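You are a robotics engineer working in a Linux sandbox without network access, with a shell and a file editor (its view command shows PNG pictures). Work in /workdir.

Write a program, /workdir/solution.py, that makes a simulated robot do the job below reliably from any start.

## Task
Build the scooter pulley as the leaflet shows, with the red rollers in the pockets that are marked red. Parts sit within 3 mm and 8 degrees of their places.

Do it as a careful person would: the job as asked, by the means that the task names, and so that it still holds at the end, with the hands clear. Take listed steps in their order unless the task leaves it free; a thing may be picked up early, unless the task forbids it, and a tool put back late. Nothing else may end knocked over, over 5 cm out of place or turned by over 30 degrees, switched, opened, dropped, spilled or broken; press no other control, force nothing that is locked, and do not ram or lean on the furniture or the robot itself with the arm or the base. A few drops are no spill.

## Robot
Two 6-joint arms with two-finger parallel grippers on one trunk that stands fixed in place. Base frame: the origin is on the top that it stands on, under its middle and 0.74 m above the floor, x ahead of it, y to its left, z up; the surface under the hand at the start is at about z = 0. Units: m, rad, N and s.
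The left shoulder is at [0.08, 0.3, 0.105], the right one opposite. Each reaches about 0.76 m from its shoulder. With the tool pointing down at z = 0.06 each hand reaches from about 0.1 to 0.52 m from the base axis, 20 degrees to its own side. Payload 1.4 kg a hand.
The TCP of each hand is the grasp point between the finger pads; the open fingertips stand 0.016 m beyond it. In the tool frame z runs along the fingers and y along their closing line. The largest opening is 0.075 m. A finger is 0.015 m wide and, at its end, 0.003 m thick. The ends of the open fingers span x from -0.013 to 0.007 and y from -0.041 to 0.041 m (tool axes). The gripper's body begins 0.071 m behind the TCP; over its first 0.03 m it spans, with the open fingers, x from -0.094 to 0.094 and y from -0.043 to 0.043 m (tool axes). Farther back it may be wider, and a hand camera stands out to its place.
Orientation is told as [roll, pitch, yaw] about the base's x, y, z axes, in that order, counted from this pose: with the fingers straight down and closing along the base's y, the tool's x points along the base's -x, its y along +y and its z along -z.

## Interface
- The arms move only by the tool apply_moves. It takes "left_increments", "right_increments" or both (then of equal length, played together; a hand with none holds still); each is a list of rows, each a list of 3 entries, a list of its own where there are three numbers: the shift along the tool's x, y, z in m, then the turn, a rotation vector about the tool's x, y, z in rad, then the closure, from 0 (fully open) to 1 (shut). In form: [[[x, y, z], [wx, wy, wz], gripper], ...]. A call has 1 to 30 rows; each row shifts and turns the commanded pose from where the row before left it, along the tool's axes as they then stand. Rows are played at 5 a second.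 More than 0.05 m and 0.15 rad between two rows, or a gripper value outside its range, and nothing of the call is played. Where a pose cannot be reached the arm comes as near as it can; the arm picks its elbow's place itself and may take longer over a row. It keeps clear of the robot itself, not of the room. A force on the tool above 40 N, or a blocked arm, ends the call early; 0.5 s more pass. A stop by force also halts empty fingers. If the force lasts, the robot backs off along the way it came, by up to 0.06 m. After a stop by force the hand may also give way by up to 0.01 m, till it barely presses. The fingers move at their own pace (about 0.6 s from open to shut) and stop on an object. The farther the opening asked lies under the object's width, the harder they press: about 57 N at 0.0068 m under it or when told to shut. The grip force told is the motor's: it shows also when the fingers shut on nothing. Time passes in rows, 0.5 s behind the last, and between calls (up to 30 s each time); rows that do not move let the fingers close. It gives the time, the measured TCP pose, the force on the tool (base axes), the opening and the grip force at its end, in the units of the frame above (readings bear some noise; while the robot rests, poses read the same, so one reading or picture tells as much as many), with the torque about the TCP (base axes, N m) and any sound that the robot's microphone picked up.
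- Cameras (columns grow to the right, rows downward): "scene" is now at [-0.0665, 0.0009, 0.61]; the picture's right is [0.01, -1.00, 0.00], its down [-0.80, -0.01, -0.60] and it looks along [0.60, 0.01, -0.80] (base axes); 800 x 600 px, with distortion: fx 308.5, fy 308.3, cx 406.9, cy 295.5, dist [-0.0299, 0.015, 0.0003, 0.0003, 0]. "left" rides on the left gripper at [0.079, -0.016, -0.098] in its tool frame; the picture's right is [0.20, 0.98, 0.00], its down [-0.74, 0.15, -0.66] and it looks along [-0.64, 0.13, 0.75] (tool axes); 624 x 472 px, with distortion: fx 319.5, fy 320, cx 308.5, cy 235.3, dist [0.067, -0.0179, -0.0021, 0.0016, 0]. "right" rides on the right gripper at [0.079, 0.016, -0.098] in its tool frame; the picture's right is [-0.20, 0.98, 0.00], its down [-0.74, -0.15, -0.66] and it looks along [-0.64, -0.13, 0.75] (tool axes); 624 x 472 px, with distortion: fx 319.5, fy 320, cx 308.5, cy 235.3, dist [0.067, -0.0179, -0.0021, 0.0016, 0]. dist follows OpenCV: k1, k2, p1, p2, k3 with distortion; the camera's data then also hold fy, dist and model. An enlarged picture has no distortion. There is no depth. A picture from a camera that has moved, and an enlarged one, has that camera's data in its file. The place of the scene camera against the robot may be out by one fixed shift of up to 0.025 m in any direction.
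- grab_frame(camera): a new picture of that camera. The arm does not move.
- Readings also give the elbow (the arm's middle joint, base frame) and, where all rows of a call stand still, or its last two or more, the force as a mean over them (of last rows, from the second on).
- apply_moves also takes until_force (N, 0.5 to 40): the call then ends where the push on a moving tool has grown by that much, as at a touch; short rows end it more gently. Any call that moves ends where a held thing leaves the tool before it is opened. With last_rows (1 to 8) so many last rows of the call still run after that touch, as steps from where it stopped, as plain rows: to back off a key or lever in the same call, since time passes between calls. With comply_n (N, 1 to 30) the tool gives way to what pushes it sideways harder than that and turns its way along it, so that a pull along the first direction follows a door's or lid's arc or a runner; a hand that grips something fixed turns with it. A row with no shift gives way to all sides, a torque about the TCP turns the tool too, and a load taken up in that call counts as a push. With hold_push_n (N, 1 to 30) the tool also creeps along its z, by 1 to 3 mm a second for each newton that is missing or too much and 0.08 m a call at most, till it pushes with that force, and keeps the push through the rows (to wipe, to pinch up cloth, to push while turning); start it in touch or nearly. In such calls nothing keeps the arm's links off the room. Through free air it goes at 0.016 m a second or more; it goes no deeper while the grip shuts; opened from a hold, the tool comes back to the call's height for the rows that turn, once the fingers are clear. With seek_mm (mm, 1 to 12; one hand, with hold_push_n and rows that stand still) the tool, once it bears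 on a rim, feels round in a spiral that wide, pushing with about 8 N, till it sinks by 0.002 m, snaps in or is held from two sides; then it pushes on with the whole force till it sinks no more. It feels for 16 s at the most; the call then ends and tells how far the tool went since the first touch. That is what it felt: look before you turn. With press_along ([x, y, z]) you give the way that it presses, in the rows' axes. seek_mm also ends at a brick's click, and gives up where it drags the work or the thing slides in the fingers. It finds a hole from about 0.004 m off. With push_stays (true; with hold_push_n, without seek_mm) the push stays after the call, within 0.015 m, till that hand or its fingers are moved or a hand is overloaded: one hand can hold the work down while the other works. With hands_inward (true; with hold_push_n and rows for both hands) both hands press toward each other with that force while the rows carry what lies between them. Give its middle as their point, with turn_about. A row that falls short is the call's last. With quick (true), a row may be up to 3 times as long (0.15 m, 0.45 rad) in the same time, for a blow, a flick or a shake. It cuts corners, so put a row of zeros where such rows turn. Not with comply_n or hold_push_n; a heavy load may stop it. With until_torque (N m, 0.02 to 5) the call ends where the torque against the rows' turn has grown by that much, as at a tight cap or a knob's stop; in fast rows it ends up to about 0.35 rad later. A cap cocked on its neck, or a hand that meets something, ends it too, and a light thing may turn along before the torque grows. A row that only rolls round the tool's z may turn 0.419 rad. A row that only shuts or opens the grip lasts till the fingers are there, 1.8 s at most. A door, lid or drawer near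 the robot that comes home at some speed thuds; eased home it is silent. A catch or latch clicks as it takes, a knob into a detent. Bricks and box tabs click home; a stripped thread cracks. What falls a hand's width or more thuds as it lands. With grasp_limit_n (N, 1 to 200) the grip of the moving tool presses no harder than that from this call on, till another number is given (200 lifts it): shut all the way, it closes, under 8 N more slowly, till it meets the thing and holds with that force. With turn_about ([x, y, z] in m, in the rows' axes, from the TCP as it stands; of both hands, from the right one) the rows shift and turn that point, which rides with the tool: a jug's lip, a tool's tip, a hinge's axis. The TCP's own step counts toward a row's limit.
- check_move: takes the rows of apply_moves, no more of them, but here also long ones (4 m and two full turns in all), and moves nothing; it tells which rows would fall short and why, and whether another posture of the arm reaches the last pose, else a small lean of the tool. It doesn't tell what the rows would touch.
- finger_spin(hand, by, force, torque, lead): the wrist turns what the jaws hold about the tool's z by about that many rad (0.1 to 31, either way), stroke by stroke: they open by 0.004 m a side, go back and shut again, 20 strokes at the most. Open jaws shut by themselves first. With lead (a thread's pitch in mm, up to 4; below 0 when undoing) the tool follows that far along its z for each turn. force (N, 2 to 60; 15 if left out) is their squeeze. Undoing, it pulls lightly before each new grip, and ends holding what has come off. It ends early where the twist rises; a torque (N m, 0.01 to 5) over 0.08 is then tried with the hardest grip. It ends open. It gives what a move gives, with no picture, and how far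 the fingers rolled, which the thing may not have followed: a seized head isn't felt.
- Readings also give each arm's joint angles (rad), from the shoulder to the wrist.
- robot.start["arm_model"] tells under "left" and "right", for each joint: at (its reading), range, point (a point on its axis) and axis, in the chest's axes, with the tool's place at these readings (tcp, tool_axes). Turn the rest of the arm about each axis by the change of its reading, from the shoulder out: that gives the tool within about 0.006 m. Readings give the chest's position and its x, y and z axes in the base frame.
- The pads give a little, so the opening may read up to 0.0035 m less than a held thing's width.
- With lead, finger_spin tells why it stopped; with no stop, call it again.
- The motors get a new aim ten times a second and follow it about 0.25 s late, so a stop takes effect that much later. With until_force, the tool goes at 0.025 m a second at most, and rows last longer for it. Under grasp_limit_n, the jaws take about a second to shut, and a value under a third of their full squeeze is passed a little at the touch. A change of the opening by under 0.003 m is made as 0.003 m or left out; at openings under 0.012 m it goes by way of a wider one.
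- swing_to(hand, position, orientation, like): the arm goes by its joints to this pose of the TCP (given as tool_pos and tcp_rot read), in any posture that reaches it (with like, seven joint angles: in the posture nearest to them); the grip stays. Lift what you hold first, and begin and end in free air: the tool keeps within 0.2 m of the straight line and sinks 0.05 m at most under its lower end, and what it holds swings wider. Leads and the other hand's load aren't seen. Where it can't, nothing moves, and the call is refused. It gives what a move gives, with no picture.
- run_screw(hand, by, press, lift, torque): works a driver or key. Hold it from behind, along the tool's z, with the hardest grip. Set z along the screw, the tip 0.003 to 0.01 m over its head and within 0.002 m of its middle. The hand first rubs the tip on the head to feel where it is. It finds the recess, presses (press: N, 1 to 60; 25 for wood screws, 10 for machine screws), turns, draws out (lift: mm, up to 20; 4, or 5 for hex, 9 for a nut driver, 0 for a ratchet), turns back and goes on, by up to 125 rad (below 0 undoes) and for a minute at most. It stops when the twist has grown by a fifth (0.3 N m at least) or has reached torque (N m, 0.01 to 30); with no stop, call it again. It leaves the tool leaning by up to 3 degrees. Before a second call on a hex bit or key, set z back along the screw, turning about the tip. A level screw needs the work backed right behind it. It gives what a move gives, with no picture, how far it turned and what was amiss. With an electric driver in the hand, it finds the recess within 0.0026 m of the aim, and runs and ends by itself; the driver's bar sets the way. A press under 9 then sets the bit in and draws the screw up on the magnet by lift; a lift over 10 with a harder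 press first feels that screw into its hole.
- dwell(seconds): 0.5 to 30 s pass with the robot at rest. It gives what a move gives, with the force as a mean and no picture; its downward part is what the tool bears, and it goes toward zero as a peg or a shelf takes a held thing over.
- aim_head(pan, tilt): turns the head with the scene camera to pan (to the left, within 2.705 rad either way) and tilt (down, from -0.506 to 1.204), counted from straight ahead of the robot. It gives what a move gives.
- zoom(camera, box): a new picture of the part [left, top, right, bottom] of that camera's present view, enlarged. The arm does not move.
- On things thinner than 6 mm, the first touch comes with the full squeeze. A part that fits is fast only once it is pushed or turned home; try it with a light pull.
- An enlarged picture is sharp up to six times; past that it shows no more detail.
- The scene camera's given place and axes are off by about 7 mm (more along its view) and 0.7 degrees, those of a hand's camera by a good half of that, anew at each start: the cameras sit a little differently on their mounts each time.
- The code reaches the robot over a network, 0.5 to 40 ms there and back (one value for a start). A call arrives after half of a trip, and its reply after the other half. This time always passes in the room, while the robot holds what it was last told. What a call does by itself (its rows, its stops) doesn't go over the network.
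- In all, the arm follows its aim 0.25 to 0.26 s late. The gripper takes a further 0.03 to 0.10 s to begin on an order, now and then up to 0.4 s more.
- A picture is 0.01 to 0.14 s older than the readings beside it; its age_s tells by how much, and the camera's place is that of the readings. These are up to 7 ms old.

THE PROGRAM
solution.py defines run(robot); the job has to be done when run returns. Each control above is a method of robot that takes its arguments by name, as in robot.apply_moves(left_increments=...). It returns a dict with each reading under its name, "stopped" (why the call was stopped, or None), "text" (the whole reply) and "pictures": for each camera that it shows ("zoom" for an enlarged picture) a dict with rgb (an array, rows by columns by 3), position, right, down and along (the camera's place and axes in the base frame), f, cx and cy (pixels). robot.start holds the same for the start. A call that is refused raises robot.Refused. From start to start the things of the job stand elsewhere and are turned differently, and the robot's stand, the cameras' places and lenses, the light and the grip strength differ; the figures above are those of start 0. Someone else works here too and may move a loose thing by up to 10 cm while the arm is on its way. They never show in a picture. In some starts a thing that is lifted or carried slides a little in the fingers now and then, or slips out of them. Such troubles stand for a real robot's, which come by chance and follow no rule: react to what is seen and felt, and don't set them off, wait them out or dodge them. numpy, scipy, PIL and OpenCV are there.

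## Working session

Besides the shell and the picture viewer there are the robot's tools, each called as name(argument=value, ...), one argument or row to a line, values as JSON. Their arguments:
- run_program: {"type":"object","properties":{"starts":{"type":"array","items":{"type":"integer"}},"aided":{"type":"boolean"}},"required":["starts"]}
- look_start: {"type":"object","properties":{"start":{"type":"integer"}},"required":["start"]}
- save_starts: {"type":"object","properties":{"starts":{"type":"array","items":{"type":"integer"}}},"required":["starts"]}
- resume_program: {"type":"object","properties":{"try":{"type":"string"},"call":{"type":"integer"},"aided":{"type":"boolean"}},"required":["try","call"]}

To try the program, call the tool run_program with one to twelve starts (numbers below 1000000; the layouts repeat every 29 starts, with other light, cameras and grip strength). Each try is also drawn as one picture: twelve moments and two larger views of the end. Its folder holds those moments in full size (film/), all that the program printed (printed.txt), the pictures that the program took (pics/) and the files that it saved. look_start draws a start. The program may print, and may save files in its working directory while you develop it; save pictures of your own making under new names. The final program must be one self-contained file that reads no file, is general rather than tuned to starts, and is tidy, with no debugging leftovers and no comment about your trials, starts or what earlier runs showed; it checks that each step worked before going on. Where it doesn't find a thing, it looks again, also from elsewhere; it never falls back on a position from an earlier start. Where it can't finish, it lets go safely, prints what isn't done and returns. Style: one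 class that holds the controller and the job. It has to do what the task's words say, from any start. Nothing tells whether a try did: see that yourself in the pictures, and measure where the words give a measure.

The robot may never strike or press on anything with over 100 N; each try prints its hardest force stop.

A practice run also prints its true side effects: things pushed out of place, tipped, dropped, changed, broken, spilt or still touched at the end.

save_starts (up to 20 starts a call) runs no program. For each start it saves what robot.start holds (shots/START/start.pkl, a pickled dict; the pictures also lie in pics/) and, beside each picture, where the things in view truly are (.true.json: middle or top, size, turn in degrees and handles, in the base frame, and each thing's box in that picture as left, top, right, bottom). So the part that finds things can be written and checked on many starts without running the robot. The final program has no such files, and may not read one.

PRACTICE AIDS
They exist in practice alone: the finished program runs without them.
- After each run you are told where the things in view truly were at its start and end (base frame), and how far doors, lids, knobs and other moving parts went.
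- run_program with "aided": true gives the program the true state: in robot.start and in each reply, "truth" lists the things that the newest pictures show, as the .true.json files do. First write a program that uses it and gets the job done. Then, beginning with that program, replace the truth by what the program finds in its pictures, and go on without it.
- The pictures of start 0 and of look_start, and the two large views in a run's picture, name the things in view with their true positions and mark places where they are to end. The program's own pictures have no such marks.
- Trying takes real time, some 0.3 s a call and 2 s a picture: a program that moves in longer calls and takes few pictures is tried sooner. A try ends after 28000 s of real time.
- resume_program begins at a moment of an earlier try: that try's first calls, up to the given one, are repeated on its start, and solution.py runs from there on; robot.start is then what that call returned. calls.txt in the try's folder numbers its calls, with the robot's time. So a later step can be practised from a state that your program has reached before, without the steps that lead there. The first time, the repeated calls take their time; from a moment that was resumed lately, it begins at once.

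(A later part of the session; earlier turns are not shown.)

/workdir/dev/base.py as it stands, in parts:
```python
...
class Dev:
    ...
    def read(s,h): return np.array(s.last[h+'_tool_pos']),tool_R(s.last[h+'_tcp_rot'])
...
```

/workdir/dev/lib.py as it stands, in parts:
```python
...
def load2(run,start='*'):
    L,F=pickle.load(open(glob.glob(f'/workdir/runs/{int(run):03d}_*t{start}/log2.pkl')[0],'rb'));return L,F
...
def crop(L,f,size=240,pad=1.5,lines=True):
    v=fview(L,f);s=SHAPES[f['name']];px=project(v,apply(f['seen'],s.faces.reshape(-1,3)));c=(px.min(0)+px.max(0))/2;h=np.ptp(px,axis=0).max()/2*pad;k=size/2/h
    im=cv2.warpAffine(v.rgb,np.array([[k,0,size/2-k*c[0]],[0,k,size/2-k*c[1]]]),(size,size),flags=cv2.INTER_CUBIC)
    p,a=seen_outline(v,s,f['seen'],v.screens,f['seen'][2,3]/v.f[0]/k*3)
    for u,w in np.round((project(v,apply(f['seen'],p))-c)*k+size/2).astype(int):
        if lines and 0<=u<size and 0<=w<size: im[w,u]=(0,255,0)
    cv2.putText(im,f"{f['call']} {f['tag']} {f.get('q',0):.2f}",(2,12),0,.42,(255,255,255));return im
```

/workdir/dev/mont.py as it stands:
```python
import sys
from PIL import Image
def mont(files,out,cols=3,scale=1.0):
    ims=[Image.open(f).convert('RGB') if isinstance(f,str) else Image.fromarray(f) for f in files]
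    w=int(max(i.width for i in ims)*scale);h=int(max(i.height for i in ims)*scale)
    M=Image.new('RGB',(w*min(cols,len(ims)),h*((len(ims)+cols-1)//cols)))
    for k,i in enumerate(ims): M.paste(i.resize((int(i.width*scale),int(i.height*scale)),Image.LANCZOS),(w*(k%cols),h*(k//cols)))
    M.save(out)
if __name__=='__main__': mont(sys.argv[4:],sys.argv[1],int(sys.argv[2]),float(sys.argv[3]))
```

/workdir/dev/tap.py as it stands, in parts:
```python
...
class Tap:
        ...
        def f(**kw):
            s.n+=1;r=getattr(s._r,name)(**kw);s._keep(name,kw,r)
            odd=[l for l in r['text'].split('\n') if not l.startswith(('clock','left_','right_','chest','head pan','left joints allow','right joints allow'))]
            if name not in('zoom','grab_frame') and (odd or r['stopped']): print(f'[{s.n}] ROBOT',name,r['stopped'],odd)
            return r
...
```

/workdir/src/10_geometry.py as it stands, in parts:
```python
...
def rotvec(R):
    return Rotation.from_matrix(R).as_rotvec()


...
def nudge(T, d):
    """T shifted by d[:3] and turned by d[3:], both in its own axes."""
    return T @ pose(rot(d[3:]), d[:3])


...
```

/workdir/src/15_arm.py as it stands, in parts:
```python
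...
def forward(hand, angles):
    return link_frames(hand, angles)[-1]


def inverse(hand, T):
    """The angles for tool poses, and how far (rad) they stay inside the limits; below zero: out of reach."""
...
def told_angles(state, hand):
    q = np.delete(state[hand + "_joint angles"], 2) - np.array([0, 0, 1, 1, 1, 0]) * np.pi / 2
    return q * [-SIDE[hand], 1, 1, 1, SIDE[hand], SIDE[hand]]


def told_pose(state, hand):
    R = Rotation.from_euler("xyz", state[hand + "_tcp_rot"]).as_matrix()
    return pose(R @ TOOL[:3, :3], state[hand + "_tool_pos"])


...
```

run_program(
  starts=[0],
  aided=true,
)

```text
start 0: the program ran to its end; ended at 521 s after 193 calls; force stops 0; side effects: none; picture: runs/012_start0/film.png
truly, at the start (base frame, m): red roller middle [0.206, 0.031, 0.024], turned -40.0 degrees; yellow roller middle [0.365, 0.224, 0.024], turned -40.0 degrees; red roller middle [0.171, -0.011, 0.024], turned -40.0 degrees; yellow roller middle [0.4, 0.267, 0.024], turned -40.0 degrees; red roller middle [0.136, -0.053, 0.024], turned -40.0 degrees; yellow roller middle [0.435, 0.309, 0.024], turned -40.0 degrees; pulley boss middle [0.476, 0.033, 0.029], turned 7.0 degrees; ramp plate middle [0.528, 0.232, 0.03], turned -130.0 degrees; guide shoe middle [0.201, -0.049, 0.023], turned 131.0 degrees; guide shoe middle [0.375, -0.1, 0.023], turned 52.0 degrees; guide shoe middle [0.222, -0.165, 0.023], turned 139.0 degrees; pulley sheave middle [0.336, 0.086, 0.037], turned -130.0 degrees; pulley board middle [0.351, 0.073, 0.015], turned -130.0 degrees; leaflet middle [0.548, -0.089, 0.133], turned -130.0 degrees
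truly, at the end (base frame, m): yellow roller middle [0.311, 0.091, 0.034], turned 171.0 degrees; yellow roller middle [0.345, 0.063, 0.034], turned -68.0 degrees; yellow roller middle [0.358, 0.113, 0.041], turned 127.0 degrees; pulley boss middle [0.336, 0.087, 0.029], turned 136.0 degrees; ramp plate middle [0.334, 0.083, 0.053], turned -130.0 degrees; guide shoe middle [0.312, 0.089, 0.054], turned -130.0 degrees; guide shoe middle [0.371, 0.098, 0.061], turned 21.0 degrees; guide shoe middle [0.222, -0.165, 0.023], turned 139.0 degrees
2.8  0.6 -1.1  0.5] q 0.77 0.71 held [3.4 0.1 0.  0.1 0.2 0. ] sheave [ 1.9 -0.6 -0.   0.  -0.2  0.3]
[132] landed [ 2.9  4.7 30.7  1.  -0.4  0.3] q 0.78 0.68 held [ 3.4 -0.   0.1  0.3  0.4  0. ] sheave [ 2.  -1.4  0.6 -0.  -0.1  0.4]
[133] ROBOT apply_moves None ['the left tool went since the first touch: [0.0001, 0.0002, -0.0001]']
[133] took 17.4 [-1.4, -0.4, 7.1]
[134] sought [ 3.5  4.3 30.5 -0.3 -2.6 -0.4] q 0.76 0.5 held [ 3.3 -0.2  0.2  0.4  0.4  0. ] sheave [ 1.9 -0.6 -0.3  0.2  0.   0.5]
[135] ROBOT apply_moves None ["left hand out of reach, approached as far as the arm can: row 1 (row 1: the arm can't take that pose from this posture; short by 0.0 m and 0.052 rad)"]
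[142] == ramp plate gap 25.2 [0.28 0.21 1.43]
[144] arrive [-1.6  3.5 39.7  1.5 -1.  -0.2] q 0.65 0.75 held [-0.1  0.   1.   0.1  0.3 -0.1] sheave [ 1.2 -0.1  0.9 -0.4 -0.   0.3]
[148] landed [-1.   2.9 33.  -3.4  0.1 -1. ] q 0.69 0.74 held [ 0.5  0.3  1.4  2.  -2.3 -0.5] sheave [ 1.4 -1.4  0.5 -0.1  0.2  0.8]
[150] down [-0.9  2.  31.7 -5.5  0.1 -1.5] q 0.69 0.72 held [ 1.1  0.8  1.6  4.5 -6.2 -1.4] sheave [ 1.3 -1.9  0.8 -0.2  0.3  1.1]
[158] == guide shoe gap 14.9 [ 0.7  -0.    0.86]
[160] arrive [ 0.5  1.2 59.9  0.3  0.8  0.6] q 0.74 0.8 held [ 2.7 -0.   1.7  0.3  0.2  0.4] sheave [ 1.8 -0.2  0.2  0.1  0.1  0.9]
[163] landed [ 0.1 -0.3 53.5  0.3 -0.   0.1] q 0.76 0.78 held [ 2.5 -0.1  1.4  0.3 -0.1  0.3] sheave [ 2.3  0.6 -0.4  0.4 -0.1  0.9]
[164] ROBOT apply_moves None ['the left tool went since the first touch: [-0.0002, 0.0001, -0.0015]']
[164] took 18.6 [1.4, -1.4, 6.6]
[165] sought [-0.2 -0.5 34.1 -0.4  0.1  1. ] q 0.73 0.5 held [ 2.5 -0.2  1.4 -0.3 -0.   0.5] sheave [ 2.1 -0.1 -0.6  0.4 -0.1  0.7]
[173] == guide shoe gap 15.1 [-0.04  0.    1.65]
[175] arrive [ 2.5 -3.8 56.7  0.2 -0.  -0.3] q 0.64 0.74 held [ 1.6  0.3  0.7  0.3 -0.5  0.1] sheave [ 2.9 -0.2 -0.4 -0.1 -0.7  0.5]
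[179] landed [-0.5  2.1 53.2 -0.1  0.4  0.2] q 0.65 0.71 held [ 1.6  0.3  0.6  0.4 -0.3  0.4] sheave [ 2.4 -0.6 -0.4 -0.2 -1.   0.4]
[180] ROBOT apply_moves None ['the left tool went since the first touch: [-0.0003, -0.0005, -0.0025]']
[180] took 17.9 [0.7, -1.0, 7.2]
[181] sought [-0.9  0.2 40.8 -1.   1.   0.4] q 0.52 0.75 held [ 1.6  0.3  0.6  0.6 -0.4  0.4] sheave [ 2.6 -1.1 -1.  -0.  -1.   0.4]
[186] ROBOT apply_moves None ['left hand out of reach, approached as far as the arm can: row 27 (row 27: joint 6 at its end (1 is at the shoulder); short by 0.006 m and 0.052 rad)']
[186] no pick guide shoe
```

```bash
cd /workdir; head -48 runs/012_start0/printed.txt | sed 's/ROBOT apply_moves None//; s/the left tool went since the first touch/went/' | cut -c1-170
```

```text
[26] == boss gap 22.9 [-0.06 -0.11  0.44]
[29] arrive [-2.8 -4.1 46.  -0.6 -0.5  0. ] q 0.78 0.7 held [-0.9 -1.8 -0.3  0.2 -0.6 -0.1] sheave [ 0.6  1.1  0.   0.3  0.1 -0.1]
[32] landed [ 0.5  2.8 47.5  3.4 -2.   0. ] q 0.78 0.7 held [ 0.2  1.2  3.2  3.8 -2.5 -0. ] sheave [ 1.1  1.4 -0.3  0.4  0.  -0.2]
[33]  ['went: [0.0001, 0.0001, 0.0001]']
[33] took 18.8 [-1.3, 0.7, 3.1]
[34] sought [-0.7 -1.4 23.9 -0.2  0.3 -0.9] q 0.77 0.66 held [-1.4 -2.9 -1.3 -1.3  0.9 -0.1] sheave [ 0.1 -0.  -1.1  0.2  0.2  0.5]
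[43] == red roller gap 12.8 [2.06 2.71 0.  ]
[45] arrive [ 2.6  0.4 37.2  0.8  0.2 -0.6] q 0.75 0.84 held [ 2.7  2.7  0.3  0.4 -0.1 -0. ] sheave [-0.6 -0.4 -0.2  0.2  0.2  0.7]
[49] landed [ 0.3 -1.7 32.4 -0.2  0.1 -0.1] q 0.74 0.79 held [ 2.7  2.9  0.3  0.6 -0.3 -0. ] sheave [-0.6  0.4 -0.4  0.2  0.1  0.6]
[50]  ['went: [0.0, 0.0003, 0.0002]']
[50] took 17.7 [-2.0, -0.4, 4.3]
[51] sought [ 0.7 -0.6 26.9  1.3 -2.1 -0.7] q 0.76 0.83 held [ 3.   3.3  0.1  0.9 -0.2  0. ] sheave [ 0.7 -1.6 -1.1 -0.  -0.1  0.7]
[60] == red roller gap 13.0 [-0.7   1.94  0.  ]
[62] arrive [ 3.4  3.1 42.2  0.7 -1.1 -0.1] q 0.77 0.77 held [-2.2  0.4  0.7  0.1 -0.   0. ] sheave [ 0.1 -0.9 -0.2  0.2  0.2  0.4]
[66] landed [ 2.8  1.5 29.   0.7  0.2 -0.2] q 0.77 0.65 held [-3.1 -1.9  1.  -0.1 -0.3  0. ] sheave [-0.  -0.   0.2  0.2  0.1  0.3]
[67]  ['went: [-0.0002, 0.0003, 0.0]']
[67] took 17.9 [-2.5, 0.3, 3.3]
[68] sought [ 3.2  1.3 23.  -0.6  0.1 -0.6] q 0.77 0.79 held [-3.3 -1.5  1.2  0.2  0.1  0. ] sheave [ 0.5 -1.  -1.1  0.3 -0.   0.2]
[77] == red roller gap 13.0 [0.81 1.93 0.  ]
[79] arrive [ 0.1 -0.8 42.4 -0.3  0.  -0.7] q 0.74 0.78 held [ 1.1  2.6  0.1  0.6 -0.  -0. ] sheave [ 0.8 -0.8  0.1  0.   0.   1.6]
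[81] landed [ 0.7 -0.5 33.7  0.  -0.3  0.2] q 0.76 0.77 held [0.9 2.1 0.2 0.8 0.  0. ] sheave [ 0.6 -0.  -0.2  0.   0.   1.5]
[82]  ['went: [-0.0001, 0.0, 0.0]']
[82] took 17.7 [-1.0, 0.5, 3.9]
[83] sought [ 0.7 -0.4 26.4  0.1 -0.6  0.5] q 0.76 0.77 held [ 1.2  2.7 -0.   0.9 -0.   0. ] sheave [ 1.  -1.2 -0.4 -0.   0.1  1.6]
[92] == yellow roller gap 13.0 [-0.56  1.66  0.  ]
[94] arrive [-0.6  4.2 38.6  0.1 -0.5 -0. ] q 0.74 0.49 held [-1.4 -1.1  0.7 -0.  -0.2  0. ] sheave [-0.6  0.  -0.2 -0.1 -0.1  1.4]
[98] landed [-3.   0.4 30.1 -0.5  0.6 -0.1] q 0.74 0.48 held [-1.6 -1.2  0.7  0.2 -0.2  0. ] sheave [ 0.3  0.9  0.2  0.  -0.1  1.5]
[99]  ['went: [0.0001, -0.0007, -0.0041]']
[99] took 17.7 [-0.2, -1.5, 6.7]
[100] sought [ 4.3  1.9 18.9  0.3 -0.3 -0.3] q 0.74 0.37 held [-4.7 -5.9  1.4  0.3 -0.1  0. ] sheave [ 1.1 -0.7 -0.3  0.1 -0.   2. ]
[109] == yellow roller gap 12.8 [-2.48  0.15  0.  ]
[111] arrive [ 0.4 -3.7 40.7 -0.   0.4 -0. ] q 0.76 0.4 held [-2.3  0.1  0.2  0.1 -0.  -0. ] sheave [ 1.5  1.6 -0.2  0.5 -0.   1.4]
[115] landed [ 0.3 -0.5 32.5  0.1 -0.1  0.1] q 0.77 0.41 held [-2.5 -0.2  0.2  0.1  0.1  0. ] sheave [ 1.   1.5 -0.5  0.6 -0.   1.4]
[116]  ['went: [0.0003, 0.0008, 0.0003]']
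[116] took 18.0 [-1.6, -0.3, 3.8]
[117] sought [ 0.9 -0.6 26.   0.8 -3.   0.2] q 0.79 0.4 held [-1.9  0.9 -0.1  0.1  0.3  0. ] sheave [ 1.5 -1.4 -1.1  0.2  0.1  1.3]
[126] == yellow roller gap 12.6 [ 2.77 -1.27 -0.  ]
[128] arrive [ 8.   1.3 32.8  0.6 -1.1  0.5] q 0.77 0.71 held [3.4 0.1 0.  0.1 0.2 0. ] sheave [ 1.9 -0.6 -0.   0.  -0.2  0.3]
[132] landed [ 2.9  4.7 30.7  1.  -0.4  0.3] q 0.78 0.68 held [ 3.4 -0.   0.1  0.3  0.4  0. ] sheave [ 2.  -1.4  0.6 -0.  -0.1  0.4]
[133]  ['went: [0.0001, 0.0002, -0.0001]']
[133] took 17.4 [-1.4, -0.4, 7.1]
[134] sought [ 3.5  4.3 30.5 -0.3 -2.6 -0.4] q 0.76 0.5 held [ 3.3 -0.2  0.2  0.4  0.4  0. ] sheave [ 1.9 -0.6 -0.3  0.2  0.   0.5]
[135]  ["left hand out of reach, approached as far as the arm can: row 1 (row 1: the arm can't take that pose from this posture; short by 0.0 m and 0.052 rad)"]
[142] == ramp plate gap 25.2 [0.28 0.21 1.43]
[144] arrive [-1.6  3.5 39.7  1.5 -1.  -0.2] q 0.65 0.75 held [-0.1  0.   1.   0.1  0.3 -0.1] sheave [ 1.2 -0.1  0.9 -0.4 -0.   0.3]
[148] landed [-1.   2.9 33.  -3.4  0.1 -1. ] q 0.69 0.74 held [ 0.5  0.3  1.4  2.  -2.3 -0.5] sheave [ 1.4 -1.4  0.5 -0.1  0.2  0.8]
[150] down [-0.9  2.  31.7 -5.5  0.1 -1.5] q 0.69 0.72 held [ 1.1  0.8  1.6  4.5 -6.2 -1.4] sheave [ 1.3 -1.9  0.8 -0.2  0.3  1.1]
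[158] == guide shoe gap 14.9 [ 0.7  -0.    0.86]
```

```bash
cd /workdir && cat > dev/a10.py <<'EOF'
exec(open('dev/lib.py').read())
L,F=load2(sys.argv[1]);h='left';C=told_pose(L[0]['r'],h);prev=told_angles(L[0]['r'],h)
for n,e in enumerate(L):
    if e['name']!='apply_moves' or 'left_increments' not in e['kw']: continue
    R=e['kw']['left_increments'];path=sum(np.linalg.norm(a) for a,b,c in R)
    for a,b,c in R: C=nudge(C,np.r_[a,b])
    q=told_angles(e['r'],h);T=forward(h,q)
    if int(sys.argv[2])<=n<=int(sys.argv[3]): print(n,len(R),f'{path*1e3:4.0f}','q-aim',((q-inverse(h,C)[0])*1e3).round().astype(int),'xyz',((T[:3,3]-C[:3,3])*1e3).round(1),'rot',(rotvec(T[:3,:3]@C[:3,:3].T)*1e3).round().astype(int),'F',e['r']['left_contact_force'],'SEEK'*('seek_mm' in e['kw']))
    if 'seek_mm' in e['kw'] or 'out of reach' in e['r']['text']: C=T
EOF
python dev/a10.py 12 0 68
```

```text
2 28  507 q-aim [ 0 -9  6  7 -2  2] xyz [ 1.7 -2.9 -0.2] rot [-3 -4  1] F [0.8, -0.6, -0.3] 
8 30  400 q-aim [10 -5 11 -5  0 -6] xyz [-1.6  2.5 -1.2] rot [-1  2  4] F [-0.8, 0.8, -1.0] 
9 20  219 q-aim [1 4 2 0 3 2] xyz [ 0.3  0.8 -1.7] rot [6 2 3] F [0.2, -0.4, -0.2] 
11 17   47 q-aim [  0 -12  -7   6  -2  -1] xyz [-0.2 -0.5  5.6] rot [-10  -8  -1] F [0.5, 0.2, 0.5] 
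13 13   83 q-aim [ -8  -7 -11   8   4   0] xyz [-0.2 -2.1  4.7] rot [ -1 -10  -7] F [0.1, -0.1, 0.6] 
15 27   83 q-aim [  2  -6 -13  13  -1   4] xyz [ 0.5 -0.2  5.3] rot [-7 -4  5] F [0.9, -0.6, 0.9] 
17 15   70 q-aim [ -5 -15  -2   3   1   6] xyz [-1.4 -0.9  5.6] rot [ -7 -11   1] F [0.2, -1.0, 0.7] 
19 13   76 q-aim [  2  -8 -18  17  -6   2] xyz [ 0.3 -0.9  6.2] rot [-11   0   2] F [0.7, 0.4, 0.8] 
21 11  254 q-aim [ -2  -8 -14  11   1   2] xyz [-0.2 -1.2  7.6] rot [-7 -9 -1] F [-2.5, 1.9, -0.9] 
23 4   25 q-aim [  0 -15  -7   6  -4  -6] xyz [ 0.4 -1.3  8.5] rot [-13  -8  -6] F [-0.9, 0.7, -0.4] 
24 10   47 q-aim [ 0 -8 -3  4  0  0] xyz [ 0.1 -0.2  4.7] rot [-5 -5 -1] F [0.2, -1.0, 0.5] 
25 10   49 q-aim [ 0 -8 -3  4  0  0] xyz [ 0.1 -0.1  4.5] rot [-5 -5 -1] F [-2.2, 1.9, -0.7] 
26 2    0 q-aim [-2 -8 -3  4  1  0] xyz [-0.4 -0.9  4.6] rot [-4 -6 -2] F [-0.1, 1.4, -0.4] 
27 30  239 q-aim [-3 -7  3 -6 11 -5] xyz [0.9 0.4 1.1] rot [  4 -14  -9] F [0.2, 0.7, -0.1] 
28 3   35 q-aim [ -3  -6 -12   3   4   1] xyz [ 1.9 -1.7  4.3] rot [ -5 -15  -3] F [-0.5, 0.2, 0.7] 
30 10   45 q-aim [ -2 -12  -4   1   4   1] xyz [ 0.8 -0.6  4.4] rot [ -4 -14  -1] F [0.1, -1.0, -0.2] 
31 10   55 q-aim [ -4 -10  -7   2   3   1] xyz [ 0.7 -1.6  4.4] rot [ -5 -14  -3] F [-0.2, -0.4, -0.3] 
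33 5    0 q-aim [  1  34  12 -33  -4  -9] xyz [  2.6  -1.6 -15.7] rot [ 4 13 -7] F [-1.3, 0.7, 3.1] SEEK
35 2    0 q-aim [ 0  0 -2 -3 -4  0] xyz [ 0.7 -1.2  0.3] rot [-6 -2  0] F [-1.9, 0.8, 2.1] 
36 5   36 q-aim [  4  38  17 -43   2   2] xyz [  5.4  -1.7 -18.2] rot [8 8 6] F [-0.8, -0.8, -1.1] 
38 19  330 q-aim [ 13  25   1 -38   9  -6] xyz [  8.6  -5.6 -11.1] rot [ -9 -12   6] F [-0.7, 0.5, 0.0] 
40 6   31 q-aim [ 14   9  13 -35  13  -4] xyz [ 8.5 -1.8 -8.3] rot [ -9 -16   8] F [0.7, 2.9, 2.8] 
41 10   54 q-aim [ 13  18   6 -32  14  -2] xyz [  8.3  -2.5 -10.1] rot [ -3 -15   9] F [0.2, 1.9, -0.3] 
42 10   52 q-aim [ 14  13  13 -37   8  -4] xyz [ 7.6 -2.4 -9.8] rot [ -8 -10   8] F [-1.7, 3.3, 0.9] 
43 2    0 q-aim [ 14  18   9 -34  10  -4] xyz [  7.9  -2.3 -10.7] rot [ -3 -11   8] F [-0.6, 2.0, -0.5] 
44 27  341 q-aim [  1  14  10 -48   8   1] xyz [ 7.7 -3.8 -7.2] rot [ -8 -24   2] F [-0.2, -0.6, 1.0] 
46 10   50 q-aim [  2  12  13 -50   8   1] xyz [ 7.6 -3.1 -7.4] rot [ -8 -25   3] F [-0.3, 0.0, 0.5] 
47 10   53 q-aim [  3  11  13 -52   8   1] xyz [ 8.2 -3.2 -7.1] rot [-10 -27   4] F [0.6, 0.8, -0.1] 
48 10   53 q-aim [  3  12  14 -51   8   3] xyz [ 7.7 -2.8 -7.7] rot [ -8 -25   6] F [0.4, -0.3, -0.2] 
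50 5    0 q-aim [  26   10   51 -102  -25  -30] xyz [  9.9  -1.1 -14.6] rot [-44 -19  -5] F [-2.0, -0.4, 4.3] SEEK
52 2    0 q-aim [ 2  2 -3 -3 -3  2] xyz [ 1.5 -0.8  0.3] rot [-5 -2  4] F [-1.4, 0.0, 4.1] 
53 5   36 q-aim [ 3 40 18 -9 22  1] xyz [ -0.4   6.  -19. ] rot [46 29  6] F [-0.6, 0.1, -0.3] 
55 25  272 q-aim [10 26 14 -6 11  4] xyz [  3.2   5.  -11.6] rot [36  4 13] F [-0.4, -0.3, 0.9] 
57 6   27 q-aim [ 15  20  17 -10  13   2] xyz [  5.1   6.  -10.4] rot [30 -1 16] F [-0.6, 0.5, 0.1] 
58 10   55 q-aim [ 13  22  15 -10  12  -2] xyz [  4.7   5.5 -10.5] rot [29  0 10] F [-0.1, 1.9, 0.3] 
59 10   55 q-aim [13 23 12 -6 10  0] xyz [  4.3   5.4 -10.2] rot [31  3 12] F [-0.8, 1.5, 1.7] 
60 2    0 q-aim [ 13  23  14 -10  10  -2] xyz [  4.4   5.1 -10.8] rot [29  2 10] F [0.1, 0.5, 1.3] 
61 18  364 q-aim [ 7 12  5 -5 30  0] xyz [ 4.   6.4 -6.2] rot [32 -7  9] F [0.8, 0.2, 0.2] 
63 8   43 q-aim [  5  11  18 -14  33   2] xyz [ 2.8  7.1 -9. ] rot [35 -6  8] F [-0.6, 0.8, 0.2] 
64 10   55 q-aim [  8   6  20 -17  28   2] xyz [ 3.3  7.1 -7.6] rot [28 -8 11] F [-0.4, -0.8, 0.2] 
65 10   54 q-aim [ 8 19  3 -6 28  1] xyz [ 4.5  6.3 -7.8] rot [32 -3 10] F [0.1, -0.3, -0.7] 
67 5    0 q-aim [ 15  23  28 -39  14 -22] xyz [  5.7   7.  -15.5] rot [18  1 -6] F [-2.5, 0.3, 3.3] SEEK
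```

```bash
cd /workdir && python - <<'EOF'
exec(open('dev/lib.py').read())
L,F=load2(12)
R={f['call']:f for f in F if f['tag']=='rate'}
mont([crop(L,R[n],300,1.7) for n in (29,32,34,49,51,66,68,94,100,115,117,144,160,163,165,175,179,181)],'pics/m1.png',6)
EOF
```

```text
(no output)
```

View /workdir/pics/m1.png

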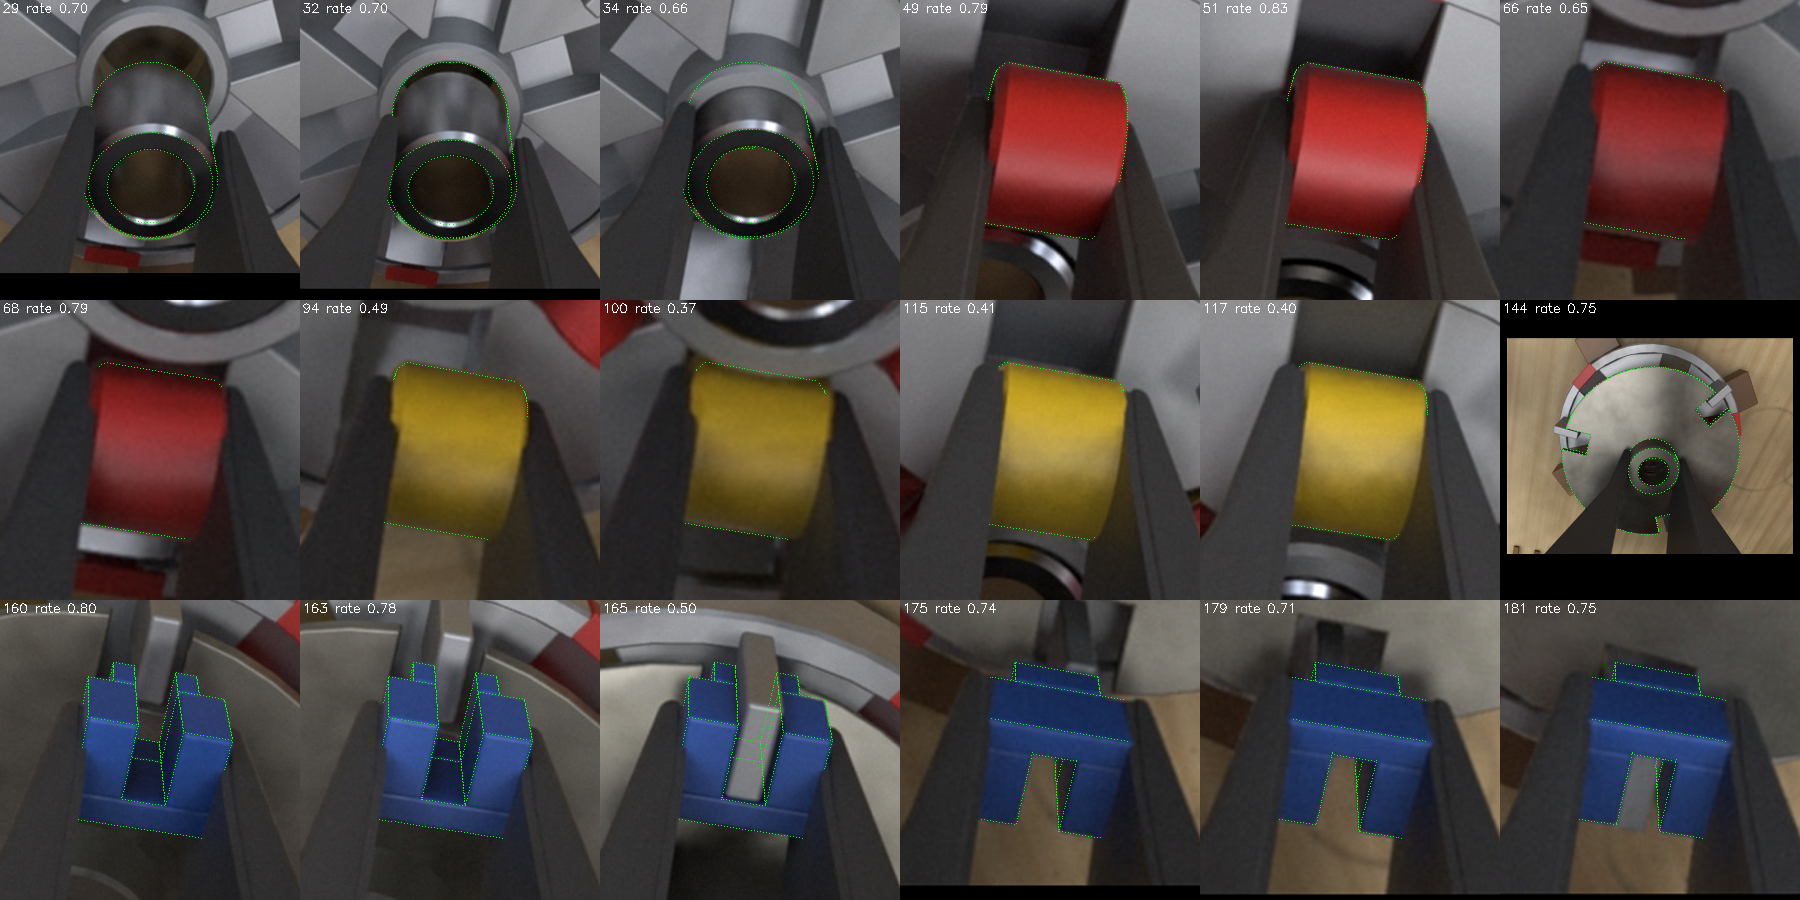

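```bash
cd /workdir && ls && wc -l src/*.py dev/*
```

```text
__pycache__
dev
pics
runs
shots
solution.py
src
start0
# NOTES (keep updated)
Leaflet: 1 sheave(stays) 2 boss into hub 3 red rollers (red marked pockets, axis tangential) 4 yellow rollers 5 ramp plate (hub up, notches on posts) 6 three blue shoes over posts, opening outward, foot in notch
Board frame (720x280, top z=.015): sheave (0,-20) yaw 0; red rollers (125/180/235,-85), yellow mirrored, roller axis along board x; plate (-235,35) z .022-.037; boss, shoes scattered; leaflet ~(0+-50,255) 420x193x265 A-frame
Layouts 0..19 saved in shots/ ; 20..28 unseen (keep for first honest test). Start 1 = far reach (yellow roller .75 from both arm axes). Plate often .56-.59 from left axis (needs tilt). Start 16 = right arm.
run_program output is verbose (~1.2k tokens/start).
Dev layout: src/NN_*.py are pieces concatenated into solution.py; dev/lib.py (draw, shape_fit), dev/base.py (Dev class for experiments), dev/mont.py (montage)
Arm (canonical a1..a6): axis at (.06,+-.3), shoulder +.02, z=.105; upper (0,0,.264); fore (.245,0,.06); W=j5+(0,0,-.074); TCP=W+(-.044,0,-.1663). q_read=[s*a1,a2,0,a3+pi/2,a4+pi/2,pi/2+-a5,+-a6]; a4<=-.035 limits vertical reach (r<=.505 at z=.03, .435 at z=.12)
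A row out of reach ENDS the call (key 'left hand out of reach, ...' in reply, stopped=None) and rebases the command. Stiction ~+-2mm (up to 9mm z at far reach). joint readings/tcp_rot rounded to 0.1deg; apply_moves gives no pictures.
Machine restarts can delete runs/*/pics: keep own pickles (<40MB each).
     19 src/00_header.py
     80 src/10_geometry.py
     81 src/15_arm.py
     66 src/20_shapes.py
    103 src/25_parts.py
    212 src/30_vision.py
    187 src/40_finding.py
    143 src/50_room.py
     53 src/55_grasps.py
    413 src/60_class.py
      9 dev/a10.py
   1239 dev/a4.pkl
     16 dev/a4.py
     11 dev/a4b.py
     22 dev/a4c.py
     12 dev/a5.py
     11 dev/a7.py
     13 dev/a8.py
     10 dev/a9.py
     45 dev/base.py
     39 dev/base2.py
     23 dev/e1.py
     39 dev/e2.py
     25 dev/e3.py
     31 dev/e4.py
     23 dev/e5.py
     14 dev/e6.py
     26 dev/e7.py
     11 dev/e8.py
     20 dev/e9.py
     55 dev/fit2.py
     50 dev/fit_parts.py
     26 dev/fit_sheave.py
     13 dev/fit_sheave2.py
      5 dev/head.py
     81 dev/lib.py
      2 dev/mk.sh
      9 dev/mont.py
     19 dev/replay.py
      1 dev/sheave_par.pkl
     52 dev/sheave_views.pkl
     14 dev/t1.py
     39 dev/tap.py
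   3362 total
```

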